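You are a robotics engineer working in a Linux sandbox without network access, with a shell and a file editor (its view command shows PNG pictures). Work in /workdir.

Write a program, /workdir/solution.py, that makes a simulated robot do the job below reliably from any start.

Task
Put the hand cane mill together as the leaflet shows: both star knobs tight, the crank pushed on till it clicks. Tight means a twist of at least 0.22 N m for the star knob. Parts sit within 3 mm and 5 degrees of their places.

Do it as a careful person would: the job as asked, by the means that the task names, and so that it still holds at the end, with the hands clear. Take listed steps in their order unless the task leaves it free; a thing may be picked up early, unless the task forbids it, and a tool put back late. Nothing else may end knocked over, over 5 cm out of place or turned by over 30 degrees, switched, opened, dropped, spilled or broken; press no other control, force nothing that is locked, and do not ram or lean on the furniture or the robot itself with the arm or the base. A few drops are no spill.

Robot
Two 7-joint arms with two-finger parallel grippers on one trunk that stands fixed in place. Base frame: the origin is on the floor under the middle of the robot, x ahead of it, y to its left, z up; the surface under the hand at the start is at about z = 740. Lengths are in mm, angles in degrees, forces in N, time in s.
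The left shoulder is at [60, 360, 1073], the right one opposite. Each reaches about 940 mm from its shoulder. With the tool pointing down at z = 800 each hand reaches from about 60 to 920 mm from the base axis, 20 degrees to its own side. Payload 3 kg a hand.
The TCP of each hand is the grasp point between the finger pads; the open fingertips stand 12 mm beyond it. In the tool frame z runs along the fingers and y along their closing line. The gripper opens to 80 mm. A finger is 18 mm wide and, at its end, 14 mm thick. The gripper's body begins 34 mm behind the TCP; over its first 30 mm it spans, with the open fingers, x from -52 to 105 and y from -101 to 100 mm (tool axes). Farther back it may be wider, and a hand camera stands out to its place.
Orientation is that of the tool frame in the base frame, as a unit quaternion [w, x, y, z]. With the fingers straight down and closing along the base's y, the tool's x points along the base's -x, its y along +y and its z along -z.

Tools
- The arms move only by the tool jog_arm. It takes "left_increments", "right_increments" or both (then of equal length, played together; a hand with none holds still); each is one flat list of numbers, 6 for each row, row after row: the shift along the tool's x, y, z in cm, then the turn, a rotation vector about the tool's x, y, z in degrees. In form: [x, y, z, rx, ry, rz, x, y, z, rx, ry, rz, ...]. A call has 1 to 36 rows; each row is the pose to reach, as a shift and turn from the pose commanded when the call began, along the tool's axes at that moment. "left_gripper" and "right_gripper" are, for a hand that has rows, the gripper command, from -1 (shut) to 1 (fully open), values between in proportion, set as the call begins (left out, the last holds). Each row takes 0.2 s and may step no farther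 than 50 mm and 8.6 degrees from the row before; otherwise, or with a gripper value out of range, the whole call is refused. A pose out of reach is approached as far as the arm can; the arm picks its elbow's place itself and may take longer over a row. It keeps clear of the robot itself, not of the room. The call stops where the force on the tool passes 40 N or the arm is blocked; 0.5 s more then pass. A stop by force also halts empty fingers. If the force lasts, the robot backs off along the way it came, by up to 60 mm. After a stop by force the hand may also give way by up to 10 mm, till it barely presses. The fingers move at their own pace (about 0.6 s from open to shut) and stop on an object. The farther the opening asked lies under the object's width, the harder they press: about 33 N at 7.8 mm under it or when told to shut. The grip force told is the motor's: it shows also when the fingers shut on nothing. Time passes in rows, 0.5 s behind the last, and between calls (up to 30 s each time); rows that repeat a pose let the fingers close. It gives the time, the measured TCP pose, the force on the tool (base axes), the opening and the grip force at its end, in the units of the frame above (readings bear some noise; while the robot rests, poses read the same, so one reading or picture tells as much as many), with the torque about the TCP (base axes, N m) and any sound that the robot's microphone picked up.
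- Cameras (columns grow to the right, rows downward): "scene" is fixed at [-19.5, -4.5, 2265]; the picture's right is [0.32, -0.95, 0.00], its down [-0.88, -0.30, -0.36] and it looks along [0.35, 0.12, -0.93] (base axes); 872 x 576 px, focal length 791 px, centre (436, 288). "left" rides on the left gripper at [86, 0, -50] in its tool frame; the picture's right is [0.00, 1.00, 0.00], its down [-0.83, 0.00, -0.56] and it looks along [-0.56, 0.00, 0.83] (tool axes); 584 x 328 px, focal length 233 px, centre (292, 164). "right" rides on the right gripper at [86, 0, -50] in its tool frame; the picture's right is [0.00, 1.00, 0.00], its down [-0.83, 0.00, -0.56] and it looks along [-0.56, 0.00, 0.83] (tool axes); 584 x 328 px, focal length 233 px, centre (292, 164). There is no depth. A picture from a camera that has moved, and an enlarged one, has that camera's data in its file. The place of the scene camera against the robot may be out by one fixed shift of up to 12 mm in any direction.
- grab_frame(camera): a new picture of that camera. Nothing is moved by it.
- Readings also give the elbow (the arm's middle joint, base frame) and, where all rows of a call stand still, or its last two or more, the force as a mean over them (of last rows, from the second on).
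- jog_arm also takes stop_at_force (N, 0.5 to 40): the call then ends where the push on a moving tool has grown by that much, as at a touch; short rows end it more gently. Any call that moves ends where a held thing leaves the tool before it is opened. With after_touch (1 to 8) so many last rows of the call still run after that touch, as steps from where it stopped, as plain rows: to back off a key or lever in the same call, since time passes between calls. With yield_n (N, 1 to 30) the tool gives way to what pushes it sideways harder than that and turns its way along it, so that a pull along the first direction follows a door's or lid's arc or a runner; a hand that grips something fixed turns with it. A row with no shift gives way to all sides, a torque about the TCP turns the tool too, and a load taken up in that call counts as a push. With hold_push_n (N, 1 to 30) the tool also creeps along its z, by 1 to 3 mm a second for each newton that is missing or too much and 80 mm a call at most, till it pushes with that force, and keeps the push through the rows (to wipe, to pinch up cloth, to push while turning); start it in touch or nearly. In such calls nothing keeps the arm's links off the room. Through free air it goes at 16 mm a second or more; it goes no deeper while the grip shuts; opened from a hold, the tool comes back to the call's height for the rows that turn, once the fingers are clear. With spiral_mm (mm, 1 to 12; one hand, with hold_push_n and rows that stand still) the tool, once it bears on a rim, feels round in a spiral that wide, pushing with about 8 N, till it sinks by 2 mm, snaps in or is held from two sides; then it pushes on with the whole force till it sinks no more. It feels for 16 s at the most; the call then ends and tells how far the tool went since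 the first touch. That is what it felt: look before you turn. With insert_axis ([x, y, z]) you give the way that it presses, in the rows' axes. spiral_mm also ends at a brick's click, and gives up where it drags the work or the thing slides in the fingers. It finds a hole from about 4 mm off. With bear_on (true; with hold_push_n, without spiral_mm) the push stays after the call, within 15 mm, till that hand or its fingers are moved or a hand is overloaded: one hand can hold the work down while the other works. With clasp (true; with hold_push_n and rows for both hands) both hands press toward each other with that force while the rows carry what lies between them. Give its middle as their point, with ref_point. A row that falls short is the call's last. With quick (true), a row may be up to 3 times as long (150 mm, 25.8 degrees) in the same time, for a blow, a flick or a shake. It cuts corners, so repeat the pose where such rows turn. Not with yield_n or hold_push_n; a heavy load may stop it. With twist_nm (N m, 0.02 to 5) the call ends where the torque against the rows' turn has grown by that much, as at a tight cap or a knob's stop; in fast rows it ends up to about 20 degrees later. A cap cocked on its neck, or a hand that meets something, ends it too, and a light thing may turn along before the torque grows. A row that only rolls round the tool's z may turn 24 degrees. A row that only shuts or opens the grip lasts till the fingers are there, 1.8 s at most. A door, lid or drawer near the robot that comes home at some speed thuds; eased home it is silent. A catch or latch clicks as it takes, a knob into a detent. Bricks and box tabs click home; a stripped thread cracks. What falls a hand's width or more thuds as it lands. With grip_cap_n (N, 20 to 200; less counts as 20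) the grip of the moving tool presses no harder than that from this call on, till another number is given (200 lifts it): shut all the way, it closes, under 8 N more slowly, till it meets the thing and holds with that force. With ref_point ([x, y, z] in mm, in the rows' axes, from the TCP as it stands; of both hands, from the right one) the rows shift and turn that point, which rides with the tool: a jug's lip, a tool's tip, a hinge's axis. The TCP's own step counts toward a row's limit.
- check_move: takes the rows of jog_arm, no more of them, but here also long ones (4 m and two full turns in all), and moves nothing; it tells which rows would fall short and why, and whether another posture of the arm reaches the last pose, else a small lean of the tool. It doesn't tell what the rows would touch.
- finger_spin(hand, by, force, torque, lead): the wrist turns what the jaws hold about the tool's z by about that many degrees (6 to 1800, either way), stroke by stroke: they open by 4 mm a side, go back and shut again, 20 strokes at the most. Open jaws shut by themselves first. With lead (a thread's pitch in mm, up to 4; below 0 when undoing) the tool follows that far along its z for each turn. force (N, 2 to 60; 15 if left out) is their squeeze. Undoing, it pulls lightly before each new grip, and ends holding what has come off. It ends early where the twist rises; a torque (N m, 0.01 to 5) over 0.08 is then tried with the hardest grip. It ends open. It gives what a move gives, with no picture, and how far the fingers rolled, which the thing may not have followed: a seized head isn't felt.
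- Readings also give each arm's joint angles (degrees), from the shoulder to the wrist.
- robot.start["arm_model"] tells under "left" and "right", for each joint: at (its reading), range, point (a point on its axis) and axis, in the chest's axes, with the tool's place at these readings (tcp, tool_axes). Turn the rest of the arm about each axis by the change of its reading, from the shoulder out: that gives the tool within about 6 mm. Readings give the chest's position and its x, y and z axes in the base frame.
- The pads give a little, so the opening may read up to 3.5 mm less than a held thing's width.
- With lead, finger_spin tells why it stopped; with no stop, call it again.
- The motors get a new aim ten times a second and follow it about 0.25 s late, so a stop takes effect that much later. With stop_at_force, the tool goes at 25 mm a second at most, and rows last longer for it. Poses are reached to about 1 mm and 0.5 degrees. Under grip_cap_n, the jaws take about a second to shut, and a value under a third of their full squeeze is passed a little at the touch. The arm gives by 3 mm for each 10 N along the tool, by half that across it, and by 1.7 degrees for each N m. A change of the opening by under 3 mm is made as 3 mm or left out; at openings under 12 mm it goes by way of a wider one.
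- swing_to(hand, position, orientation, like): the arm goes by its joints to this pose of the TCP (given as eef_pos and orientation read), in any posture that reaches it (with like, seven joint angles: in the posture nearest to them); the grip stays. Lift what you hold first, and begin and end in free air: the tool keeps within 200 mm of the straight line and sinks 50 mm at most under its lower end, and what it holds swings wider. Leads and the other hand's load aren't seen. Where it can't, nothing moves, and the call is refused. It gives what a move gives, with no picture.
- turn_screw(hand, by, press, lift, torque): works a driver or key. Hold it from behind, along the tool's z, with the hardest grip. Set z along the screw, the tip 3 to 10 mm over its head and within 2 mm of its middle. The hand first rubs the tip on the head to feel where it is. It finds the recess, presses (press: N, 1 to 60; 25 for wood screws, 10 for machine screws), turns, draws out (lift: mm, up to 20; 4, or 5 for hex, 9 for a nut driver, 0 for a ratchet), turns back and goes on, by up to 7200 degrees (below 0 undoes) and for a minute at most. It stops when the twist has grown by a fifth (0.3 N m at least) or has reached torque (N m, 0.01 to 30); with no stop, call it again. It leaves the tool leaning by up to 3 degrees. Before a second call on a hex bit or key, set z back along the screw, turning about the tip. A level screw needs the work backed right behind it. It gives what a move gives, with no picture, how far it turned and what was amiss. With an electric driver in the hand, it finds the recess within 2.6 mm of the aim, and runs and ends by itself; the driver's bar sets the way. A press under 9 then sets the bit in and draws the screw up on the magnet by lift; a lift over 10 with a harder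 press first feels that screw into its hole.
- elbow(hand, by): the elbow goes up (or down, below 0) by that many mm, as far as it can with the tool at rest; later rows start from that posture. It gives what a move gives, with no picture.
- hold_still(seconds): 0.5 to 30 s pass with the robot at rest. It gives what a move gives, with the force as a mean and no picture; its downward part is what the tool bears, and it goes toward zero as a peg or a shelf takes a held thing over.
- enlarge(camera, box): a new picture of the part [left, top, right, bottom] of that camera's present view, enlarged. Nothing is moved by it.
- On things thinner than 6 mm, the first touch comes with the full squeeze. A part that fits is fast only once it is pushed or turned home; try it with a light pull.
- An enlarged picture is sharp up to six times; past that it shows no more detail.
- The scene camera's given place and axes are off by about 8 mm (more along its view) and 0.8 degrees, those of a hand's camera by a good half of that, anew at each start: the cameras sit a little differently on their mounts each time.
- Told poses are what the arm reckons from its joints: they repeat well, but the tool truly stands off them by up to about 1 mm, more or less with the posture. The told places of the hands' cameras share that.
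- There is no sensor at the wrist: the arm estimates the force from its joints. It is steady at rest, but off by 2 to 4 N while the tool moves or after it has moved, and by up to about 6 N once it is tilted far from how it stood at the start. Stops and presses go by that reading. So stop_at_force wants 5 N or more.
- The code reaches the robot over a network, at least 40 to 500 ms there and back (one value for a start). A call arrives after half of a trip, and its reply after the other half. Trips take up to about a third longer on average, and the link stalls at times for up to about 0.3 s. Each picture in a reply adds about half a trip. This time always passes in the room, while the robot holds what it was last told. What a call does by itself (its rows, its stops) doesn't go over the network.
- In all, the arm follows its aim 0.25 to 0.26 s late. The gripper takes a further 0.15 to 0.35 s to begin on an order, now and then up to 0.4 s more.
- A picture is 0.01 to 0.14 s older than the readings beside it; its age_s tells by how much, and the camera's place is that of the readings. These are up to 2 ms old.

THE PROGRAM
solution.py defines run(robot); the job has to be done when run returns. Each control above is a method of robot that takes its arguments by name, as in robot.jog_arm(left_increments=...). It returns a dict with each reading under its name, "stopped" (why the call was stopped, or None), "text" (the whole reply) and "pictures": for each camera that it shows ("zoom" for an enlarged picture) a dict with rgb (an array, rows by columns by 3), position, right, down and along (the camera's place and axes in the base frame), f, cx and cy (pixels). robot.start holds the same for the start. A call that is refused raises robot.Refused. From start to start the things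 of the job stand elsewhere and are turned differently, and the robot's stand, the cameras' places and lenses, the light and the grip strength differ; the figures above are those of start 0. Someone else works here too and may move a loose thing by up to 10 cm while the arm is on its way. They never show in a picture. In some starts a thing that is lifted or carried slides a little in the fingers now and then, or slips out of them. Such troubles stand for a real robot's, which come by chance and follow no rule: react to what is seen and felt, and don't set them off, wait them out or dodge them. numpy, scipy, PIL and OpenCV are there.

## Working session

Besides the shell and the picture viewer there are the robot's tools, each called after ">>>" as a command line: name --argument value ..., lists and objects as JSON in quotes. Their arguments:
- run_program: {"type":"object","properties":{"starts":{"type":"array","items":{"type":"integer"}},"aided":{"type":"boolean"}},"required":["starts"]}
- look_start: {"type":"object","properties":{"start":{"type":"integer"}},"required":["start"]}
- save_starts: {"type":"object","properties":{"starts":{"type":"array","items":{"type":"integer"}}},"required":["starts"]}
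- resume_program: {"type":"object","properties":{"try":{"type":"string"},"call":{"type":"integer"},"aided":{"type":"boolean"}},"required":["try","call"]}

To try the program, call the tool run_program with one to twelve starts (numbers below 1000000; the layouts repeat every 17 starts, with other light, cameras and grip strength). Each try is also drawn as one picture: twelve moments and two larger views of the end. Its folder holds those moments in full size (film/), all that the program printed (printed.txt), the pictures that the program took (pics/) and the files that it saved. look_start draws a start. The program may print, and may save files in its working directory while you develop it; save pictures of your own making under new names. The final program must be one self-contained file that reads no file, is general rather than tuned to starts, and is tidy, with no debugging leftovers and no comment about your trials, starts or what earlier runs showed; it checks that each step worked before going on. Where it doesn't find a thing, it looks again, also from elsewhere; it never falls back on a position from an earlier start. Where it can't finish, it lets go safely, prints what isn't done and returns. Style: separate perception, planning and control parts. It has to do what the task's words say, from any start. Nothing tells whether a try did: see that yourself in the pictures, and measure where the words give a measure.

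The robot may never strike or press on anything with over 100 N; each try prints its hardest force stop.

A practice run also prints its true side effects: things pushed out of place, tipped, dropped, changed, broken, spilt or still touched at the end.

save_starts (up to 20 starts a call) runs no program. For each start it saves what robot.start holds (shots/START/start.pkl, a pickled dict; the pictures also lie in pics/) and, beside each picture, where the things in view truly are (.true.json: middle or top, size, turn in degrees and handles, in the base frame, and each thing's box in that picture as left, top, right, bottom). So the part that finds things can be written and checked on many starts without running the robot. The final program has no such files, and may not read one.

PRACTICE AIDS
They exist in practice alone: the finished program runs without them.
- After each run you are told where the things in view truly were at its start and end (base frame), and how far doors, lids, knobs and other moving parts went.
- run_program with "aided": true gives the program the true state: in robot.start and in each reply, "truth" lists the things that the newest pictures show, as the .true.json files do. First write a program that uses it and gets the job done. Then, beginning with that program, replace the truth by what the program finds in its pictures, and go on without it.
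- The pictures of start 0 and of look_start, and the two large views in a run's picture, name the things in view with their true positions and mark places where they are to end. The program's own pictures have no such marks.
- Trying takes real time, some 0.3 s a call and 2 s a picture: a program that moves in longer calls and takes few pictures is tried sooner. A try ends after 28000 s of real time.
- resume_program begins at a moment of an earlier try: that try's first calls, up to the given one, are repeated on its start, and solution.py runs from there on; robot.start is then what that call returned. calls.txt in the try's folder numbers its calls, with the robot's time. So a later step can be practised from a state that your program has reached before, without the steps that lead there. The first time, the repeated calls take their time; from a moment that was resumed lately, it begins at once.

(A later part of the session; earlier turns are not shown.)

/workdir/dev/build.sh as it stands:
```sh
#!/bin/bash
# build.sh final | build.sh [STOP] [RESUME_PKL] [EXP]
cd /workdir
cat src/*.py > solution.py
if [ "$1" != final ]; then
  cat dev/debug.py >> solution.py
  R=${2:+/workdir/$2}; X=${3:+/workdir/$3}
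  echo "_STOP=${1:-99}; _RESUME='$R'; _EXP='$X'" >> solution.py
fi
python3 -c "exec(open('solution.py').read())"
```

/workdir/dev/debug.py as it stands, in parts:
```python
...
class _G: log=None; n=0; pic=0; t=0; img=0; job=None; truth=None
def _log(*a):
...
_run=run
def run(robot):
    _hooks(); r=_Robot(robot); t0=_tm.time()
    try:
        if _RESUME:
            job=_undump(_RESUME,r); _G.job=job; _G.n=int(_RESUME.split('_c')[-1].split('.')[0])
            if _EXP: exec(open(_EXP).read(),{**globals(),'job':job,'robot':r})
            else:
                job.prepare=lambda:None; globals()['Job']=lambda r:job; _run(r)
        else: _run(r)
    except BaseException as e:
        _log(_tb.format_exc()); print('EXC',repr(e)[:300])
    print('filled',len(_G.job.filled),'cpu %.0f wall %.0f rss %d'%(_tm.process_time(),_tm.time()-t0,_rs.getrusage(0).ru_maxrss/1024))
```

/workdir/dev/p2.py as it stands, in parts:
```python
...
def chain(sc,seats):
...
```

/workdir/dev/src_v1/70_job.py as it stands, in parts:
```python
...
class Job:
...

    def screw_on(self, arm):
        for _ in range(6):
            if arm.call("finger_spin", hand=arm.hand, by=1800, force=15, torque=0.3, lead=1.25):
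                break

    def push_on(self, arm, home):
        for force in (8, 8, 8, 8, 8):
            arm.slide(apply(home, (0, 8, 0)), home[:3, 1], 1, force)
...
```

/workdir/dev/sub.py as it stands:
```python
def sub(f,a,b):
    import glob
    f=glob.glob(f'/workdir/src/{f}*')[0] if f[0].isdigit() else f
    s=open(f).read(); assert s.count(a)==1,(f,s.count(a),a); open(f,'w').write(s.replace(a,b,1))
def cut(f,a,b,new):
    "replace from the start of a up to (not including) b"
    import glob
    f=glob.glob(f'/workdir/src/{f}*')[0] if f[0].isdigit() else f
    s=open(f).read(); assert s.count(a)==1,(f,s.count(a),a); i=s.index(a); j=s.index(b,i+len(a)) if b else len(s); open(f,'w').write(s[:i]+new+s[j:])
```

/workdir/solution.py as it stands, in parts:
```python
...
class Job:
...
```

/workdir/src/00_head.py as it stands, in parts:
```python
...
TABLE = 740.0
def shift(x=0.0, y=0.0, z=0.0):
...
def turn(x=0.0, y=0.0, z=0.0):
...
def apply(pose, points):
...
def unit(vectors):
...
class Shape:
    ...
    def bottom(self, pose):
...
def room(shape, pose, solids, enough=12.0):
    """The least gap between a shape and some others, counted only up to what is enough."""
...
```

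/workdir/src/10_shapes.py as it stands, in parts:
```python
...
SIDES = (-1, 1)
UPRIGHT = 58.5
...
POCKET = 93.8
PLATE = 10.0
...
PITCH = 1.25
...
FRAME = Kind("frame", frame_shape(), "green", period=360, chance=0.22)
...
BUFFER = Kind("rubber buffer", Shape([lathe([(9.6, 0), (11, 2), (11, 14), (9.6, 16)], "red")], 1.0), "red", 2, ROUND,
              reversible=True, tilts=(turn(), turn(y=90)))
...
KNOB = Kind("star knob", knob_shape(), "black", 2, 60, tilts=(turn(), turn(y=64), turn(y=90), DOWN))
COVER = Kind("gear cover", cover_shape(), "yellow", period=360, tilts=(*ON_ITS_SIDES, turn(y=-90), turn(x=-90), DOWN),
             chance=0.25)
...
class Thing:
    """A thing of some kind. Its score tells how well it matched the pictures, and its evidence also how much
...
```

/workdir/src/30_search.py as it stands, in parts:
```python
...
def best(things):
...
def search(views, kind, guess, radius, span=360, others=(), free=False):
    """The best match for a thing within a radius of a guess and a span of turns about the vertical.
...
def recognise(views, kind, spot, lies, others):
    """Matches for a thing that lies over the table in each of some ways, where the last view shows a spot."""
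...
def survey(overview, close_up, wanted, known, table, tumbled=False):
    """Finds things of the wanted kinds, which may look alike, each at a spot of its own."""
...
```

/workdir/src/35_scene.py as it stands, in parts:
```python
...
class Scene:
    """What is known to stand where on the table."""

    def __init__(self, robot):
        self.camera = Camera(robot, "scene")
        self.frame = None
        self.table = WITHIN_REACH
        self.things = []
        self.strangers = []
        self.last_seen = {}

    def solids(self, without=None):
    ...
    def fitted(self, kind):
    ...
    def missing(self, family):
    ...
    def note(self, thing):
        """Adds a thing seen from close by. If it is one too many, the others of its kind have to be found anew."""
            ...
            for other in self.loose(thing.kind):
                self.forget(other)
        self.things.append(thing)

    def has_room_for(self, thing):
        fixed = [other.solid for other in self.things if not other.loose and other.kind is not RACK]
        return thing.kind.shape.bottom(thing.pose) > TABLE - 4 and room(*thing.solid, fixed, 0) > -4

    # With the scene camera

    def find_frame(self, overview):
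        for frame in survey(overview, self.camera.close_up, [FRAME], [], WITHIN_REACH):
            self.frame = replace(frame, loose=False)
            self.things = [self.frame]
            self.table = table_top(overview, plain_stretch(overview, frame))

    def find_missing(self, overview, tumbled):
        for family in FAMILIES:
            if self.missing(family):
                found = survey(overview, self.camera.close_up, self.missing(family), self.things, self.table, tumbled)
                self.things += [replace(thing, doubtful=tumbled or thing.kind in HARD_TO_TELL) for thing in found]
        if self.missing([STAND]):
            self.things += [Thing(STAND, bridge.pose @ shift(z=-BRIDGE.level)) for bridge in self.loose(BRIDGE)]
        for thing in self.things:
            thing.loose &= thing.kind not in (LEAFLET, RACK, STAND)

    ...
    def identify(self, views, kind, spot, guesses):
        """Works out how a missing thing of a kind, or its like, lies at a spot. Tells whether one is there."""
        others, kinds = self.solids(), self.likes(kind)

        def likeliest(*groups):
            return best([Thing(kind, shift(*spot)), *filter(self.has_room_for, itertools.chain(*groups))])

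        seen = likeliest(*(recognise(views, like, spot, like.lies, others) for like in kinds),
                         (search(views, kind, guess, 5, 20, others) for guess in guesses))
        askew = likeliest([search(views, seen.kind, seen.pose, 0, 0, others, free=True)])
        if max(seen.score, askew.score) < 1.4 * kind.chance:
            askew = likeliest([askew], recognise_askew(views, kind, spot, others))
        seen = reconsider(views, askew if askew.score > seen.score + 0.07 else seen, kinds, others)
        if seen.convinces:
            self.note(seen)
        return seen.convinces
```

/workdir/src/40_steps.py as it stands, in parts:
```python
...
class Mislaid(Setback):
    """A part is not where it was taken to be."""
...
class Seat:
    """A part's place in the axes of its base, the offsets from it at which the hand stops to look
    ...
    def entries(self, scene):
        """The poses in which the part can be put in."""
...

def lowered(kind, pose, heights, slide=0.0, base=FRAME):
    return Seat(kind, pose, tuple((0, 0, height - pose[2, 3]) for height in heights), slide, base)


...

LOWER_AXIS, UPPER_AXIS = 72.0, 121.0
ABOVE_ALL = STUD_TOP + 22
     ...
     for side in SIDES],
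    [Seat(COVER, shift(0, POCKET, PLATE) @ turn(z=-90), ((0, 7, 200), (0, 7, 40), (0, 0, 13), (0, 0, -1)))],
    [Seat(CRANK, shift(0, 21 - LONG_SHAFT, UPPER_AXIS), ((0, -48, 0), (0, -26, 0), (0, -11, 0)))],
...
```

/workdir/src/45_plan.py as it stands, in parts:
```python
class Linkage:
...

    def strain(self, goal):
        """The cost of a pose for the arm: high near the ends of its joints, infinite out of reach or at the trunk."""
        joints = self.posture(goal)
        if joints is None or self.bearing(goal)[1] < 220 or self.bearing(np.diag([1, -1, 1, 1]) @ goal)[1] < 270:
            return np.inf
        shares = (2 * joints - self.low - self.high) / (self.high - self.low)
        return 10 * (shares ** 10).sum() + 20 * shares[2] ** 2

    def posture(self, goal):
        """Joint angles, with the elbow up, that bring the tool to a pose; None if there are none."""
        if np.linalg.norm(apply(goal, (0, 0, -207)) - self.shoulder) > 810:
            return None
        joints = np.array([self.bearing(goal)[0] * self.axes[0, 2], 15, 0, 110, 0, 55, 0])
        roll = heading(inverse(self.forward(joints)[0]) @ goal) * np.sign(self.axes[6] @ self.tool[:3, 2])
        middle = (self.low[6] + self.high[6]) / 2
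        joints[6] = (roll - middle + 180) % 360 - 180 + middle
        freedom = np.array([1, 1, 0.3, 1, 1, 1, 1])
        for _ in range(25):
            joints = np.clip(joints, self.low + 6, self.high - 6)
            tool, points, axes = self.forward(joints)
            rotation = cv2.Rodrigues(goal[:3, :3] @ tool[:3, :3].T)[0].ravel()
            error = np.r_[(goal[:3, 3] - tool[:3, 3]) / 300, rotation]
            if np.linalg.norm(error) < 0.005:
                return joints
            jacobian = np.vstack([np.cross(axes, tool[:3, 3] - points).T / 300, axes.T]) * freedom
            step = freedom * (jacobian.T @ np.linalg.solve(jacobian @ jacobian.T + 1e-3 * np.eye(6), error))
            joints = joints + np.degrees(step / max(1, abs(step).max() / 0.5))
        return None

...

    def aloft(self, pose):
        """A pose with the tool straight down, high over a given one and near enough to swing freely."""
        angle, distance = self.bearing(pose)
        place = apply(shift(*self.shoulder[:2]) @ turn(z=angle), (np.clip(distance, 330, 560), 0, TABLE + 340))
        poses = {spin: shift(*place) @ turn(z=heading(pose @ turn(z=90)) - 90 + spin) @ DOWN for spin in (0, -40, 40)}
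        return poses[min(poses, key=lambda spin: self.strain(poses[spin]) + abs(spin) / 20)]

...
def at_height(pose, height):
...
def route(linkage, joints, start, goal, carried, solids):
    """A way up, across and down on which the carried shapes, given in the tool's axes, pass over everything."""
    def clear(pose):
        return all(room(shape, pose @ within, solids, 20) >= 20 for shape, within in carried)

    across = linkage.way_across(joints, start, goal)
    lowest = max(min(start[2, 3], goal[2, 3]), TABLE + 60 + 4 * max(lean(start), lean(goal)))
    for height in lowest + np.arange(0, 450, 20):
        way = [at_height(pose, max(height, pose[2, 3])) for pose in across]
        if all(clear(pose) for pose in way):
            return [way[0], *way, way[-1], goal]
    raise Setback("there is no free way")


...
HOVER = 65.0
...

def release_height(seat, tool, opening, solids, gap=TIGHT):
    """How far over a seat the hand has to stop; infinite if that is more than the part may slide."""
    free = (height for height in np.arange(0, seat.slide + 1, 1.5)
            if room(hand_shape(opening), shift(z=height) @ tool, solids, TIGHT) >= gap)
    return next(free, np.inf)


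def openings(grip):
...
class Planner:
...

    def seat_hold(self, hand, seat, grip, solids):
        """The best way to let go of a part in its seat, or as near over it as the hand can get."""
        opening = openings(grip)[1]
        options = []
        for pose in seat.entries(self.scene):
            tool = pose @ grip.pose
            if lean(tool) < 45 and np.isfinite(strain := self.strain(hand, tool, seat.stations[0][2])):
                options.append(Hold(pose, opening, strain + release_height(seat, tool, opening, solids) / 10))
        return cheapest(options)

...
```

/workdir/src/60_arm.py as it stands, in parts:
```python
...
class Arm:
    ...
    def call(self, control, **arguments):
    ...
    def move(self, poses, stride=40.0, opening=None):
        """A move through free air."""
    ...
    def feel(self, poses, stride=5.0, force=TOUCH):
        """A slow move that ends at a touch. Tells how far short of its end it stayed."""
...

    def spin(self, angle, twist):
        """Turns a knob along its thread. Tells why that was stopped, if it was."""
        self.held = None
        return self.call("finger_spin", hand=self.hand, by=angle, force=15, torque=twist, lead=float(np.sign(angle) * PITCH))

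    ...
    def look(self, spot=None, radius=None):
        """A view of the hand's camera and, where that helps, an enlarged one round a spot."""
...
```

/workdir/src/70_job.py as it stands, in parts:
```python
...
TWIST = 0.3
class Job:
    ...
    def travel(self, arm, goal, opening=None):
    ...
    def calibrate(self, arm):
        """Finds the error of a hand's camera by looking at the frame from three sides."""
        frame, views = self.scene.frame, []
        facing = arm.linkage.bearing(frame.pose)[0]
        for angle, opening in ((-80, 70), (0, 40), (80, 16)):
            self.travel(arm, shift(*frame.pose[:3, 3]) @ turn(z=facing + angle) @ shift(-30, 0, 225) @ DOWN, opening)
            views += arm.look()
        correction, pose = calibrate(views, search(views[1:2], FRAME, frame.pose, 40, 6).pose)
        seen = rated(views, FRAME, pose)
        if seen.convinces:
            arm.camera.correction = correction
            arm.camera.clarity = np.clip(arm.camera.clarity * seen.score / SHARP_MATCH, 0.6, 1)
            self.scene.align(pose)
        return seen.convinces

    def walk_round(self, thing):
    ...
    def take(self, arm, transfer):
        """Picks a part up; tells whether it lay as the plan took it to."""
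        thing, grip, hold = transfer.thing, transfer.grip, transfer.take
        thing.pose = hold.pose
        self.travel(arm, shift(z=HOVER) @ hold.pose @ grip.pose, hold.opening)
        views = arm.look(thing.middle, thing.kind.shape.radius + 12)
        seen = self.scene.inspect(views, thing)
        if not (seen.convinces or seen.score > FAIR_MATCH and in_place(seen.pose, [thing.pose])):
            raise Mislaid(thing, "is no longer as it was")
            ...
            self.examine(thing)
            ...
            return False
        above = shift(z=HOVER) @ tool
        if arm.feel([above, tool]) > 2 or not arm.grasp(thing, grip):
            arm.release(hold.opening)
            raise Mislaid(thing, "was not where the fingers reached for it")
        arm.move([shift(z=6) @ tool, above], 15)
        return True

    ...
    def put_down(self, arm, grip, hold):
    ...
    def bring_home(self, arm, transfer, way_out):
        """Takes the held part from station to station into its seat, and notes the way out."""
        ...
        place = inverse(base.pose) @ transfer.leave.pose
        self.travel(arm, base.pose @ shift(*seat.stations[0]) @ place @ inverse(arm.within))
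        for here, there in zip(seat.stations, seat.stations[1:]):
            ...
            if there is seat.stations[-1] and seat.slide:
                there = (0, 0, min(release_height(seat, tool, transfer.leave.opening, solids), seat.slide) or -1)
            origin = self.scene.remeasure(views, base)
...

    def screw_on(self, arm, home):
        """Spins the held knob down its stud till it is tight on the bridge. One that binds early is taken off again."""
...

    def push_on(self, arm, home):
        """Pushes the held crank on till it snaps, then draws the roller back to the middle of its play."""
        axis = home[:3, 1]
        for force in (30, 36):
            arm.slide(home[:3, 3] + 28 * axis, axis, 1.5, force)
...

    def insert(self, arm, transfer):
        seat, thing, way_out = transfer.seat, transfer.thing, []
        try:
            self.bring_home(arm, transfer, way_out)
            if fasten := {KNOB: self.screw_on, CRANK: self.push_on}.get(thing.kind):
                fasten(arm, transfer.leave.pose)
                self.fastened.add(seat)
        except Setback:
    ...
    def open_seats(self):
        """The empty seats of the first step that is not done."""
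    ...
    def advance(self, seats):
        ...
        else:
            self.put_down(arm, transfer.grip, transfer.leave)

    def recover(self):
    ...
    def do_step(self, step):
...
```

View /workdir/view/a.jpg

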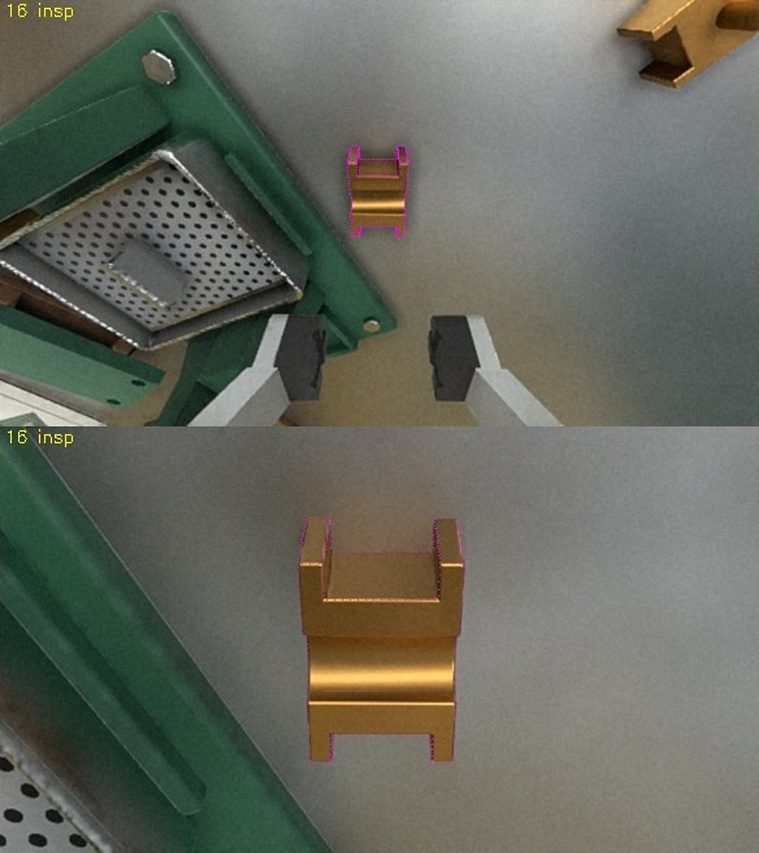

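```bash
cd /workdir && cat > /tmp/e5.py <<'EOF'
from sub import *
cut('35','    def has_room_for','    # With the scene','')
cut('35','        def likeliest(*groups)','        if max(seen.score','''        def likeliest(*groups):
            above = [thing for thing in itertools.chain(*groups) if thing.kind.shape.bottom(thing.pose) > TABLE - 4]
            return best([Thing(kind, shift(*spot)), *above])

        seen = likeliest(*(recognise(views, like, spot, like.lies, others) for like in kinds))
        askew = likeliest([search(views, seen.kind, seen.pose, 0, 0, others, free=True)],
                          (search(views, kind, guess, 5, 60, others, free=True) for guess in guesses))
''')
sub('35','''        if seen.convinces:
            self.note(seen)
        return seen.convinces
''','''        if seen.convinces:
            self.note(seen)
        else:
            self.mirages.append(Thing(kind, guesses[0]))
        return seen.convinces
''')
sub('35','''        self.last_seen = {}
''','''        self.mirages = []
        self.last_seen = {}
''')
sub('35','''                found = survey(overview, self.camera.close_up, self.missing(family), self.things, self.table, tumbled)
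''','''                known = self.things + [mirage for mirage in self.mirages if mirage.kind in family]
                found = survey(overview, self.camera.close_up, self.missing(family), known, self.table, tumbled)
''')
sub('35','''    """What is known to stand where on the table."""''','''    """What is known to stand where on the table, and which sightings have turned out to be mirages."""''')
sub('45','''    def aloft(self, pose):''','''    def within_reach(self, pose):
        """A pose, drawn towards the shoulder as far as the stretched arm needs."""
        inward = unit((self.shoulder - pose[:3, 3]) * (1, 1, 0))
        drawn = (shift(*inward * length) @ pose for length in range(0, 200, 5))
        return next((near for near in drawn if self.stretch(near) < 740 or self.posture(shift(*-5 * inward) @ near) is not None), pose)

    def aloft(self, pose):''')
sub('45','''    def strain(self, goal):''','''    def stretch(self, tool):
        return np.linalg.norm(apply(tool, (0, 0, -207)) - self.shoulder)

    def strain(self, goal):''')
sub('45','if np.linalg.norm(apply(goal, (0, 0, -207)) - self.shoulder) > 810:','if self.stretch(goal) > 810:')
sub('45','way = [at_height(pose, max(height, pose[2, 3])) for pose in across]','way = [linkage.within_reach(at_height(pose, max(height, pose[2, 3]))) for pose in across]')
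sub('45','''        opening = openings(grip)[1]
        options = []
        for pose in seat.entries(self.scene):
''','''        opening = openings(grip)[1]
        options = []
        for pose in seat.entries(self.scene) * self.is_open(seat, solids):
''')
sub('45','''    def seat_hold(self''','''    def is_open(self, seat, solids):
        """Whether none of the loose things among some solids lies in a seat or on the way into it."""
        loose = [thing.solid for thing in self.scene.things if thing.loose and any(thing.pose is pose for _, pose in solids)]
        base = self.scene.fitted(seat.base).pose
        way = np.linspace(seat.stations[0], seat.stations[-1], 10)
        return all(room(seat.kind.shape, base @ shift(*offset) @ seat.pose, loose, 0) > -1 for offset in way)

    def seat_hold(self''')
cut('40','def lowered','LOWER_AXIS,','''def lowered(kind, pose, heights, base=FRAME):
    return Seat(kind, pose, tuple((0, 0, height - pose[2, 3]) for height in heights), base=base)


def in_slots(kind, level, entry, slide):
    """On its way down a slot, a part uses the play to keep off the ends of the rollers."""
    return [Seat(kind, shift(0, side * UPRIGHT, level) @ turn(z=90),
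                 ((0, 0, ABOVE_ALL - level), (0, 0, entry - level), (0, 0.6 * side * (kind is not BUFFER), -1)), slide)
            for side in SIDES]


''')
sub('40','Seat(COVER, shift(0, POCKET, PLATE) @ turn(z=-90), ((0, 7, 200), (0, 7, 40),','Seat(COVER, shift(0, POCKET - 1.3, PLATE) @ turn(z=-90), ((0, 8, 200), (0, 8, 40),')
sub('70','there = (0, 0, min(','there = (*there[:2], min(')
sub('70','''        above = shift(z=HOVER) @ tool
        if arm.feel([above, tool]) > 2 or''','''        if arm.feel([shift(z=HOVER) @ tool, tool]) > 2 or''')
sub('70','''        arm.move([shift(z=6) @ tool, above], 15)
''','')
sub('70','"""Picks a part up; tells','"""Takes hold of a part; tells')
sub('60','''    def spin(self''','''    def lift(self):
        self.move([shift(z=height) @ self.pose for height in (6, HOVER)], 15)

    def spin(self''')
cut('60','    def spin(self','    def release','''    def spin(self, twist):
        """Turns a knob down its thread. Tells why that was stopped, if it was."""
        self.held = None
        return self.call("finger_spin", hand=self.hand, by=1800, force=15, torque=twist, lead=PITCH)

''')
cut('70','    def screw_on','    def push_on','''    def screw_on(self, arm):
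        """Spins the held knob down its stud till it is tight."""
        knob = arm.held
        if "torque" not in next(filter(None, (arm.spin(TWIST) for _ in range(5))), ""):
            raise Mislaid(knob, "did not come tight")

''')
sub('70','''    def push_on(self, arm, home):
        """Pushes the held crank on till it snaps, then draws the roller back to the middle of its play."""
        axis = home[:3, 1]
''','''    def push_on(self, arm):
        """Pushes the held crank on till it snaps, then draws the roller back to the middle of its play."""
        home = self.transfer.leave.pose
        axis = home[:3, 1]
''')
sub('70','''            self.bring_home(arm, transfer, way_out)
''','''            if thing.kind is not KNOB or np.linalg.norm((thing.pose - transfer.leave.pose)[:2, 3]) > 3:
                self.bring_home(arm, transfer, way_out)
''')
sub('70','fasten(arm, transfer.leave.pose)','fasten(arm)')
sub('70','''    def insert(self, arm, transfer):
''','''    def insert(self, arm, transfer):
        """Fits the held part. A knob that already sits on its stud is only turned."""
''')
sub('70','''        self.travel(arm, base.pose @ shift(*seat.stations[0])''','''        arm.lift()
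        self.travel(arm, base.pose @ shift(*seat.stations[0])''')
sub('70','''        else:
            self.put_down(arm, transfer.grip, transfer.leave)''','''        else:
            arm.lift()
            self.put_down(arm, transfer.grip, transfer.leave)''')
EOF
dev/py /tmp/e5.py; cat > dev/x1.py <<'EOF'
job.scene.mirages=[]
def screw_on(arm):
    knob=arm.held; p=knob.middle
    for tq in (0.07,0.12,0.17,0.22,0.3,0.3,0.4,0.5,0.7,1.0,1.5):
        for _ in range(5):
            st=arm.spin(tq)
            if st: break
        r=arm.reply; arm.look()
        x=min((x for x in _G.truth if x['name']=='star knob'),key=lambda x:np.linalg.norm(x['centre']-p))
        print(tq,st[:60],r.get('fingers rolled'),r.get('strokes'),r.get('heard'),x['centre'],x['yaw'])
    print(r['text'][:900]); print(x)
    raise SystemExit
job.screw_on=screw_on
job.do_step(job.open_seats())
EOF
ls runs/025_start12/state*; bash dev/build.sh 99 $(ls runs/025_start12/state09*) dev/x1.py
```

```text
runs/025_start12/state00_c43.pkl
runs/025_start12/state01_c67.pkl
runs/025_start12/state02_c87.pkl
runs/025_start12/state03_c136.pkl
runs/025_start12/state04_c172.pkl
runs/025_start12/state05_c257.pkl
runs/025_start12/state06_c292.pkl
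runs/025_start12/state07_c347.pkl
runs/025_start12/state08_c400.pkl
runs/025_start12/state09_c423.pkl
runs/025_start12/state10_c483.pkl
runs/025_start12/state11_c518.pkl
```

>>> resume_program --try "025_start12" --call 423 --aided true

```text
start 12: the program ran to its end; ended at 813 s after 0 calls; force stops 1, the hardest at 50 N; side effects: none; picture: runs/026_start12/film.png
truly, at the start (base frame, mm): juice pan middle [501.0, 329.0, 752.0], turned -150.0 degrees; pulp sieve middle [585.0, 648.0, 750.0], turned -110.0 degrees; low bearing block middle [807.0, -242.0, 749.0], turned -158.0 degrees; tall bearing block middle [402.0, 71.0, 764.0], turned 46.0 degrees; pinned bearing block middle [716.0, -170.0, 755.0], turned -172.0 degrees; rubber buffer middle [553.0, -379.0, 748.0], turned 32.0 degrees; low bearing block middle [522.0, -199.0, 749.0], turned -28.0 degrees; tall bearing block middle [499.0, -127.0, 764.0], turned -150.0 degrees; pinned bearing block middle [452.0, -20.0, 755.0], turned -88.0 degrees; rubber buffer middle [551.0, -314.0, 748.0], turned 133.0 degrees; short roller middle [634.0, 430.0, 776.0], turned -4.0 degrees; long roller middle [716.0, 410.0, 776.0], turned -4.0 degrees; bridge plate middle [706.0, 29.0, 759.0], turned -115.0 degrees; gear cover middle [790.0, 351.0, 811.0], turned -2.0 degrees; star knob middle [425.0, -281.0, 754.0], turned -104.0 degrees; star knob middle [416.0, -90.0, 754.0], turned 121.0 degrees
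truly, at the end (base frame, mm): juice pan middle [553.0, 113.0, 762.0], turned 91.0 degrees; pulp sieve middle [554.0, 113.0, 772.0], turned 92.0 degrees; tall bearing block middle [551.0, 170.0, 836.0], turned -89.0 degrees; pinned bearing block middle [459.0, -20.0, 752.0], turned -61.0 degrees; rubber buffer middle [659.0, -258.0, 750.0], turned -176.0 degrees; pinned bearing block middle [550.0, 190.0, 902.0], turned 79.0 degrees; rubber buffer middle [551.0, -314.0, 748.0], turned 133.0 degrees; short roller middle [553.0, 123.0, 812.0], turned 1.0 degrees; long roller middle [541.0, 115.0, 903.0], turned -106.0 degrees; bridge plate middle [553.0, 116.0, 935.0], turned -89.0 degrees; gear cover middle [790.0, 351.0, 811.0], turned -2.0 degrees; star knob middle [425.0, -281.0, 754.0], turned -104.0 degrees; star knob middle [416.0, -90.0, 754.0], turned 121.0 degrees; crank middle [694.0, -331.0, 753.0], turned -20.0 degrees; plate rest middle [706.0, 29.0, 747.0], turned -115.0 degrees; cane mill leaflet middle [896.0, 61.0, 873.0], turned -84.0 degrees
EXC PicklingError("Can't pickle <function screw_on at 0x7f5d73f05080>: import of module '<run_path>' failed")
filled 13 cpu 1 wall 0 rss 101
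```

```bash
cd /workdir && cat > /tmp/e6.py <<'EOF'
from sub import *
sub('dev/debug.py',"        else: _run(r)\n","        else:\n            if _EXP: exec(open(_EXP).read(),globals())\n            _run(r)\n")
EOF
dev/py /tmp/e6.py; cat > dev/x1.py <<'EOF'
_S=int(_os.getcwd().split('start')[-1]); _old=Job.screw_on
def _screw(job,arm):
    knob=arm.held; p=knob.middle
    if len(job.fastened)==0 and _S in (1,3): L=(0.07,0.12,0.17,0.22,0.3,0.3,0.4,0.5,0.7,1.0,1.5)
    elif _S in (1,3,5): L=(0.3,0.4,0.5,0.7)
    else: return _old(job,arm)
    for tq in L:
        for _ in range(5):
            st=arm.spin(tq)
            if st: break
        r=arm.reply; arm.look()
        x=min((x for x in _G.truth if x['name']=='star knob'),key=lambda x:np.linalg.norm(x['centre']-p))
        _log('TQ',tq,st[:60],r.get('fingers rolled'),r.get('strokes'),r.get('heard'),x['centre'],x['yaw'])
    _log('TX',r['text'][:900].replace('\n',' | '),x)
Job.screw_on=_screw
EOF
bash dev/build.sh 99 "" dev/x1.py; tail -1 solution.py
```

```text
_STOP=99; _RESUME=''; _EXP='/workdir/dev/x1.py'
```

>>> run_program --starts '[1,3,5,6,7,8,9,10,11]' --aided true

```text
start 1: the program ran to its end; ended at 2594 s after 860 calls; force stops 0; side effects: none; picture: runs/027_start1/film.png
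truly, at the start (base frame, mm): juice pan middle [342.0, 282.0, 752.0], turned 118.0 degrees; pulp sieve middle [375.0, 444.0, 750.0], turned 60.0 degrees; low bearing block middle [634.0, -34.0, 749.0], turned -81.0 degrees; tall bearing block middle [492.0, -130.0, 764.0], turned 108.0 degrees; pinned bearing block middle [411.0, 114.0, 755.0], turned -169.0 degrees; rubber buffer middle [546.0, -139.0, 748.0], turned 92.0 degrees; low bearing block middle [507.0, -20.0, 749.0], turned -120.0 degrees; tall bearing block middle [608.0, -118.0, 764.0], turned -156.0 degrees; pinned bearing block middle [506.0, -353.0, 755.0], turned 80.0 degrees; rubber buffer middle [821.0, -197.0, 748.0], turned -139.0 degrees; short roller middle [532.0, 327.0, 776.0], turned -4.0 degrees; long roller middle [615.0, 309.0, 776.0], turned -4.0 degrees; bridge plate middle [688.0, 80.0, 759.0], turned -88.0 degrees; gear cover middle [722.0, 431.0, 811.0], turned -164.0 degrees; star knob middle [427.0, -407.0, 754.0], turned -103.0 degrees; star knob middle [700.0, -171.0, 754.0], turned -49.0 degrees
truly, at the end (base frame, mm): juice pan middle [527.0, 80.0, 762.0], turned 91.0 degrees; pulp sieve middle [528.0, 80.0, 772.0], turned 91.0 degrees; low bearing block middle [528.0, 23.0, 803.0], turned -89.0 degrees; tall bearing block middle [528.0, 24.0, 836.0], turned -89.0 degrees; tall bearing block middle [526.0, 140.0, 836.0], turned -89.0 degrees; pinned bearing block middle [528.0, 24.0, 876.0], turned 91.0 degrees; short roller middle [527.0, 92.0, 812.0], turned 1.0 degrees; long roller middle [527.0, 80.0, 861.0], turned 1.0 degrees; bridge plate middle [528.0, 81.0, 901.0], turned -89.0 degrees; gear cover middle [525.0, 174.0, 821.0], turned -89.0 degrees; star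 knob middle [507.0, 23.0, 920.0], turned -148.0 degrees; star knob middle [548.0, 140.0, 920.0], turned -21.0 degrees; crank middle [529.0, -44.0, 817.0], turned 16.0 degrees
The mill is put together.
filled 17 cpu 144 wall 2250 rss 209

start 3: the program ran to its end; ended at 2253 s after 764 calls; force stops 0; side effects: none; picture: runs/027_start3/film.png
truly, at the start (base frame, mm): juice pan middle [408.0, 289.0, 752.0], turned 3.0 degrees; pulp sieve middle [606.0, 702.0, 750.0], turned -82.0 degrees; low bearing block middle [453.0, -258.0, 749.0], turned 125.0 degrees; tall bearing block middle [732.0, -252.0, 764.0], turned 23.0 degrees; pinned bearing block middle [561.0, 38.0, 755.0], turned -115.0 degrees; rubber buffer middle [581.0, -163.0, 748.0], turned 174.0 degrees; low bearing block middle [351.0, 24.0, 749.0], turned -108.0 degrees; tall bearing block middle [520.0, -68.0, 764.0], turned -108.0 degrees; pinned bearing block middle [458.0, 160.0, 755.0], turned 131.0 degrees; rubber buffer middle [802.0, 2.0, 748.0], turned -73.0 degrees; short roller middle [611.0, 478.0, 776.0], turned -28.0 degrees; long roller middle [679.0, 428.0, 776.0], turned -28.0 degrees; bridge plate middle [703.0, 83.0, 759.0], turned -75.0 degrees; gear cover middle [833.0, 609.0, 811.0], turned 28.0 degrees; star knob middle [622.0, 98.0, 754.0], turned -5.0 degrees; star knob middle [424.0, -144.0, 754.0], turned 83.0 degrees
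truly, at the end (base frame, mm): juice pan middle [587.0, 232.0, 762.0], turned -90.0 degrees; pulp sieve middle [588.0, 231.0, 772.0], turned -90.0 degrees; tall bearing block middle [586.0, 176.0, 836.0], turned -90.0 degrees; pinned bearing block middle [586.0, 176.0, 876.0], turned -90.0 degrees; pinned bearing block middle [587.0, 292.0, 876.0], turned -90.0 degrees; rubber buffer middle [586.0, 292.0, 887.0], turned -11.0 degrees; short roller middle [587.0, 244.0, 812.0], turned 180.0 degrees; long roller middle [586.0, 233.0, 861.0], turned 180.0 degrees; bridge plate middle [586.0, 234.0, 901.0], turned -90.0 degrees; gear cover middle [586.0, 327.0, 821.0], turned -90.0 degrees; star knob middle [565.0, 176.0, 920.0], turned -31.0 degrees; star knob middle [608.0, 292.0, 920.0], turned 153.0 degrees; crank middle [586.0, 108.0, 817.0], turned 163.0 degrees
The mill is put together.
filled 17 cpu 105 wall 2047 rss 198

start 5: the program ran to its end; ended at 2973 s after 1129 calls; force stops 0; side effects: none; picture: runs/027_start5/film.png
truly, at the start (base frame, mm): juice pan middle [407.0, 314.0, 752.0], turned 125.0 degrees; pulp sieve middle [537.0, 515.0, 750.0], turned 32.0 degrees; low bearing block middle [528.0, -3.0, 749.0], turned -8.0 degrees; tall bearing block middle [675.0, -38.0, 764.0], turned 178.0 degrees; pinned bearing block middle [710.0, 65.0, 755.0], turned 165.0 degrees; rubber buffer middle [631.0, 29.0, 748.0], turned 146.0 degrees; low bearing block middle [604.0, -65.0, 749.0], turned 88.0 degrees; tall bearing block middle [867.0, -307.0, 764.0], turned 164.0 degrees; pinned bearing block middle [452.0, 177.0, 755.0], turned 9.0 degrees; rubber buffer middle [456.0, -191.0, 748.0], turned -116.0 degrees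; short roller middle [694.0, 396.0, 776.0], turned 21.0 degrees; long roller middle [777.0, 413.0, 776.0], turned 21.0 degrees; bridge plate middle [794.0, 143.0, 759.0], turned -73.0 degrees; gear cover middle [721.0, 572.0, 811.0], turned -115.0 degrees; star knob middle [844.0, -8.0, 754.0], turned 26.0 degrees; star knob middle [480.0, -253.0, 754.0], turned -118.0 degrees
truly, at the end (base frame, mm): juice pan middle [623.0, 179.0, 762.0], turned 94.0 degrees; pulp sieve middle [624.0, 179.0, 772.0], turned -85.0 degrees; low bearing block middle [626.0, 122.0, 803.0], turned 95.0 degrees; tall bearing block middle [618.0, 237.0, 836.0], turned -86.0 degrees; low bearing block middle [618.0, 237.0, 803.0], turned 95.0 degrees; tall bearing block middle [627.0, 121.0, 836.0], turned 94.0 degrees; short roller middle [621.0, 190.0, 812.0], turned -176.0 degrees; long roller middle [623.0, 175.0, 861.0], turned 4.0 degrees; bridge plate middle [622.0, 179.0, 901.0], turned -86.0 degrees; gear cover middle [655.0, 379.0, 763.0], turned -159.0 degrees; star knob middle [639.0, 239.0, 920.0], turned 101.0 degrees; star knob middle [605.0, 120.0, 920.0], turned -73.0 degrees; crank middle [813.0, -157.0, 753.0], turned 27.0 degrees
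Stopped: the gear cover lies where no hand can get at it.
Not fitted: gear cover, crank.
filled 15 cpu 251 wall 2675 rss 216

start 6: the program ran to its end; ended at 3956 s after 1507 calls; force stops 0; side effects: none; picture: runs/027_start6/film.png
truly, at the start (base frame, mm): juice pan middle [428.0, 331.0, 752.0], turned -37.0 degrees; pulp sieve middle [447.0, 506.0, 750.0], turned 90.0 degrees; low bearing block middle [827.0, -97.0, 749.0], turned 106.0 degrees; tall bearing block middle [427.0, -37.0, 764.0], turned -62.0 degrees; pinned bearing block middle [768.0, 117.0, 755.0], turned -87.0 degrees; rubber buffer middle [556.0, -152.0, 748.0], turned -41.0 degrees; low bearing block middle [570.0, -97.0, 749.0], turned 168.0 degrees; tall bearing block middle [630.0, -334.0, 764.0], turned -154.0 degrees; pinned bearing block middle [437.0, -228.0, 755.0], turned 79.0 degrees; rubber buffer middle [565.0, -383.0, 748.0], turned -62.0 degrees; short roller middle [661.0, 290.0, 776.0], turned -9.0 degrees; long roller middle [741.0, 263.0, 776.0], turned -9.0 degrees; bridge plate middle [758.0, 4.0, 759.0], turned -85.0 degrees; gear cover middle [717.0, 554.0, 811.0], turned 118.0 degrees; star knob middle [692.0, -75.0, 754.0], turned -152.0 degrees; star knob middle [674.0, -186.0, 754.0], turned 6.0 degrees
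truly, at the end (base frame, mm): juice pan middle [593.0, 50.0, 762.0], turned -85.0 degrees; pulp sieve middle [594.0, 49.0, 772.0], turned 94.0 degrees; tall bearing block middle [598.0, -8.0, 836.0], turned 95.0 degrees; pinned bearing block middle [598.0, -8.0, 876.0], turned -85.0 degrees; short roller middle [593.0, 61.0, 812.0], turned 5.0 degrees; long roller middle [594.0, 47.0, 861.0], turned 5.0 degrees; bridge plate middle [594.0, 50.0, 901.0], turned -85.0 degrees; gear cover middle [424.0, -176.0, 811.0], turned 46.0 degrees; star knob middle [609.0, 110.0, 920.0], turned -128.0 degrees; star knob middle [577.0, -9.0, 920.0], turned 61.0 degrees; crank middle [791.0, -262.0, 753.0], turned -33.0 degrees
Stopped: the gear cover stuck 6 mm short of where it was to go.
Not fitted: gear cover, crank.
filled 15 cpu 109 wall 4202 rss 206

start 7: the program ran to its end; ended at 3969 s after 1567 calls; force stops 0; side effects: none; picture: runs/027_start7/film.png
truly, at the start (base frame, mm): juice pan middle [439.0, 226.0, 752.0], turned 17.0 degrees; pulp sieve middle [685.0, 520.0, 750.0], turned -71.0 degrees; low bearing block middle [505.0, -106.0, 749.0], turned 118.0 degrees; tall bearing block middle [634.0, -236.0, 764.0], turned 61.0 degrees; pinned bearing block middle [535.0, -452.0, 755.0], turned -138.0 degrees; rubber buffer middle [803.0, -204.0, 748.0], turned 17.0 degrees; low bearing block middle [773.0, -128.0, 749.0], turned -68.0 degrees; tall bearing block middle [625.0, -120.0, 764.0], turned -142.0 degrees; pinned bearing block middle [800.0, 49.0, 755.0], turned 168.0 degrees; rubber buffer middle [498.0, -183.0, 748.0], turned -122.0 degrees; short roller middle [639.0, 290.0, 776.0], turned 6.0 degrees; long roller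 middle [724.0, 285.0, 776.0], turned 6.0 degrees; bridge plate middle [739.0, -3.0, 759.0], turned -88.0 degrees; gear cover middle [697.0, 119.0, 811.0], turned -14.0 degrees; star knob middle [664.0, -53.0, 754.0], turned -121.0 degrees; star knob middle [487.0, -307.0, 754.0], turned 146.0 degrees
truly, at the end (base frame, mm): juice pan middle [576.0, 49.0, 762.0], turned -88.0 degrees; pulp sieve middle [575.0, 49.0, 772.0], turned -88.0 degrees; tall bearing block middle [575.0, 109.0, 836.0], turned -88.0 degrees; pinned bearing block middle [575.0, 109.0, 876.0], turned -88.0 degrees; short roller middle [576.0, 61.0, 812.0], turned 2.0 degrees; long roller middle [578.0, 48.0, 861.0], turned 2.0 degrees; bridge plate middle [577.0, 50.0, 901.0], turned -88.0 degrees; gear cover middle [624.0, 538.0, 811.0], turned -61.0 degrees; star knob middle [596.0, 110.0, 920.0], turned -64.0 degrees; star knob middle [558.0, -8.0, 920.0], turned 179.0 degrees; crank middle [804.0, -302.0, 753.0], turned 10.0 degrees
Stopped: the gear cover stuck 5 mm short of where it was to go.
Not fitted: gear cover, crank.
filled 15 cpu 111 wall 4048 rss 205

start 8: the program ran to its end; ended at 2049 s after 762 calls; force stops 0; side effects: none; picture: runs/027_start8/film.png
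truly, at the start (base frame, mm): juice pan middle [526.0, 415.0, 752.0], turned 153.0 degrees; pulp sieve middle [606.0, 627.0, 750.0], turned -25.0 degrees; low bearing block middle [618.0, -42.0, 749.0], turned -173.0 degrees; tall bearing block middle [752.0, 224.0, 764.0], turned 156.0 degrees; pinned bearing block middle [503.0, 51.0, 755.0], turned -136.0 degrees; rubber buffer middle [596.0, -122.0, 748.0], turned -9.0 degrees; low bearing block middle [648.0, 38.0, 749.0], turned 19.0 degrees; tall bearing block middle [391.0, -95.0, 764.0], turned 46.0 degrees; pinned bearing block middle [435.0, 277.0, 755.0], turned -105.0 degrees; rubber buffer middle [342.0, 7.0, 748.0], turned -42.0 degrees; short roller middle [651.0, 454.0, 776.0], turned 6.0 degrees; long roller middle [736.0, 450.0, 776.0], turned 6.0 degrees; bridge plate middle [759.0, 112.0, 759.0], turned -101.0 degrees; gear cover middle [791.0, 638.0, 811.0], turned 158.0 degrees; star knob middle [564.0, 88.0, 754.0], turned 168.0 degrees; star knob middle [703.0, -61.0, 754.0], turned 99.0 degrees
truly, at the end (base frame, mm): long roller middle [593.0, 191.0, 861.0], turned 1.0 degrees; bridge plate middle [593.0, 194.0, 901.0], turned -88.0 degrees; gear cover middle [593.0, 290.0, 829.0], turned -89.0 degrees; star knob middle [612.0, 252.0, 920.0], turned 174.0 degrees; crank middle [707.0, -171.0, 753.0], turned -19.0 degrees; roller rest middle [694.0, 448.0, 759.0], turned -84.0 degrees; plate rest middle [759.0, 112.0, 747.0], turned -101.0 degrees; cane mill leaflet middle [961.0, 303.0, 873.0], turned -89.0 degrees
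Stopped: the place is out of the arm's reach.
Not fitted: gear cover, crank.
filled 15 cpu 76 wall 1936 rss 195

start 9: the program ran to its end; ended at 1214 s after 544 calls; force stops 0; side effects: none; picture: runs/027_start9/film.png
truly, at the start (base frame, mm): juice pan middle [546.0, 269.0, 752.0], turned -69.0 degrees; pulp sieve middle [474.0, 387.0, 750.0], turned -85.0 degrees; low bearing block middle [485.0, 59.0, 749.0], turned 5.0 degrees; tall bearing block middle [506.0, -277.0, 764.0], turned -45.0 degrees; pinned bearing block middle [671.0, -440.0, 755.0], turned 43.0 degrees; rubber buffer middle [493.0, 2.0, 748.0], turned 26.0 degrees; low bearing block middle [490.0, -92.0, 749.0], turned 122.0 degrees; tall bearing block middle [739.0, -182.0, 764.0], turned -143.0 degrees; pinned bearing block middle [891.0, -159.0, 755.0], turned -176.0 degrees; rubber buffer middle [628.0, -374.0, 748.0], turned 65.0 degrees; short roller middle [701.0, 362.0, 776.0], turned -12.0 degrees; long roller middle [781.0, 331.0, 776.0], turned -12.0 degrees; bridge plate middle [770.0, 140.0, 759.0], turned -102.0 degrees; gear cover middle [457.0, 508.0, 811.0], turned -103.0 degrees; star knob middle [729.0, 0.0, 754.0], turned 120.0 degrees; star knob middle [666.0, -112.0, 754.0], turned 4.0 degrees
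truly, at the end (base frame, mm): juice pan middle [608.0, 73.0, 762.0], turned -88.0 degrees; pulp sieve middle [609.0, 74.0, 772.0], turned 92.0 degrees; rubber buffer middle [606.0, 132.0, 887.0], turned 27.0 degrees; pinned bearing block middle [606.0, 132.0, 876.0], turned -88.0 degrees; short roller middle [608.0, 84.0, 812.0], turned 2.0 degrees; long roller middle [608.0, 73.0, 861.0], turned -178.0 degrees; bridge plate middle [608.0, 74.0, 901.0], turned -88.0 degrees; gear cover middle [605.0, 167.0, 821.0], turned -88.0 degrees; star knob middle [627.0, 132.0, 920.0], turned 108.0 degrees; star knob middle [589.0, 15.0, 920.0], turned -4.0 degrees; crank middle [613.0, -51.0, 817.0], turned 2.0 degrees
The mill is put together.
filled 17 cpu 60 wall 1068 rss 194

start 10: the program ran to its end; ended at 1624 s after 629 calls; force stops 0; side effects: none; picture: runs/027_start10/film.png
truly, at the start (base frame, mm): juice pan middle [366.0, 216.0, 752.0], turned 161.0 degrees; pulp sieve middle [414.0, 492.0, 750.0], turned -74.0 degrees; low bearing block middle [635.0, 89.0, 749.0], turned -89.0 degrees; tall bearing block middle [685.0, 304.0, 764.0], turned 10.0 degrees; pinned bearing block middle [641.0, -314.0, 755.0], turned -174.0 degrees; rubber buffer middle [406.0, -70.0, 748.0], turned -53.0 degrees; low bearing block middle [622.0, -127.0, 749.0], turned -179.0 degrees; tall bearing block middle [527.0, -215.0, 764.0], turned 175.0 degrees; pinned bearing block middle [646.0, 25.0, 755.0], turned 89.0 degrees; rubber buffer middle [725.0, 1.0, 748.0], turned -100.0 degrees; short roller middle [605.0, 440.0, 776.0], turned 31.0 degrees; long roller middle [684.0, 472.0, 776.0], turned 31.0 degrees; bridge plate middle [741.0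, 135.0, 759.0], turned -87.0 degrees; gear cover middle [724.0, 636.0, 811.0], turned 97.0 degrees; star knob middle [808.0, -169.0, 754.0], turned -124.0 degrees; star knob middle [450.0, -328.0, 754.0], turned 137.0 degrees
truly, at the end (base frame, mm): juice pan middle [542.0, 199.0, 762.0], turned 96.0 degrees; pulp sieve middle [543.0, 198.0, 772.0], turned -84.0 degrees; pinned bearing block middle [537.0, 257.0, 876.0], turned -84.0 degrees; tall bearing block middle [537.0, 258.0, 836.0], turned -84.0 degrees; short roller middle [541.0, 211.0, 812.0], turned 6.0 degrees; long roller middle [543.0, 198.0, 861.0], turned 6.0 degrees; bridge plate middle [543.0, 199.0, 901.0], turned -84.0 degrees; gear cover middle [917.0, 542.0, 756.0], turned -10.0 degrees; star knob middle [528.0, 140.0, 920.0], turned -65.0 degrees; star knob middle [558.0, 259.0, 920.0], turned -129.0 degrees; crank middle [691.0, -214.0, 753.0], turned 18.0 degrees
Stopped: the gear cover could not be brought to hand.
Not fitted: gear cover, crank.
filled 15 cpu 196 wall 1565 rss 206

start 11: the program ran to its end; ended at 2370 s after 952 calls; force stops 0; side effects: none; picture: runs/027_start11/film.png
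truly, at the start (base frame, mm): juice pan middle [398.0, 272.0, 752.0], turned -67.0 degrees; pulp sieve middle [524.0, 490.0, 750.0], turned 11.0 degrees; low bearing block middle [656.0, -175.0, 749.0], turned 47.0 degrees; tall bearing block middle [543.0, -222.0, 764.0], turned 18.0 degrees; pinned bearing block middle [360.0, -144.0, 755.0], turned 116.0 degrees; rubber buffer middle [805.0, -303.0, 748.0], turned -51.0 degrees; low bearing block middle [443.0, -180.0, 749.0], turned 35.0 degrees; tall bearing block middle [551.0, -134.0, 764.0], turned 140.0 degrees; pinned bearing block middle [639.0, -277.0, 755.0], turned -28.0 degrees; rubber buffer middle [395.0, -295.0, 748.0], turned -148.0 degrees; short roller middle [652.0, 422.0, 776.0], turned -6.0 degrees; long roller middle [734.0, 400.0, 776.0], turned -6.0 degrees; bridge plate middle [709.0, 27.0, 759.0], turned -56.0 degrees; gear cover middle [635.0, 685.0, 811.0], turned 179.0 degrees; star knob middle [604.0, 9.0, 754.0], turned -177.0 degrees; star knob middle [528.0, -322.0, 754.0], turned 68.0 degrees
truly, at the end (base frame, mm): juice pan middle [565.0, 145.0, 762.0], turned -93.0 degrees; pulp sieve middle [564.0, 144.0, 772.0], turned -92.0 degrees; tall bearing block middle [567.0, 204.0, 836.0], turned 88.0 degrees; rubber buffer middle [567.0, 204.0, 887.0], turned 152.0 degrees; tall bearing block middle [563.0, 87.0, 836.0], turned -92.0 degrees; pinned bearing block middle [567.0, 204.0, 876.0], turned 88.0 degrees; short roller middle [565.0, 156.0, 812.0], turned -2.0 degrees; long roller middle [565.0, 144.0, 861.0], turned 178.0 degrees; bridge plate middle [565.0, 145.0, 901.0], turned -93.0 degrees; gear cover middle [569.0, 238.0, 821.0], turned -92.0 degrees; star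 knob middle [588.0, 202.0, 920.0], turned 172.0 degrees; star knob middle [541.0, 88.0, 920.0], turned 54.0 degrees; crank middle [560.0, 20.0, 817.0], turned 1.0 degrees
The mill is put together.
filled 17 cpu 75 wall 2406 rss 213
```

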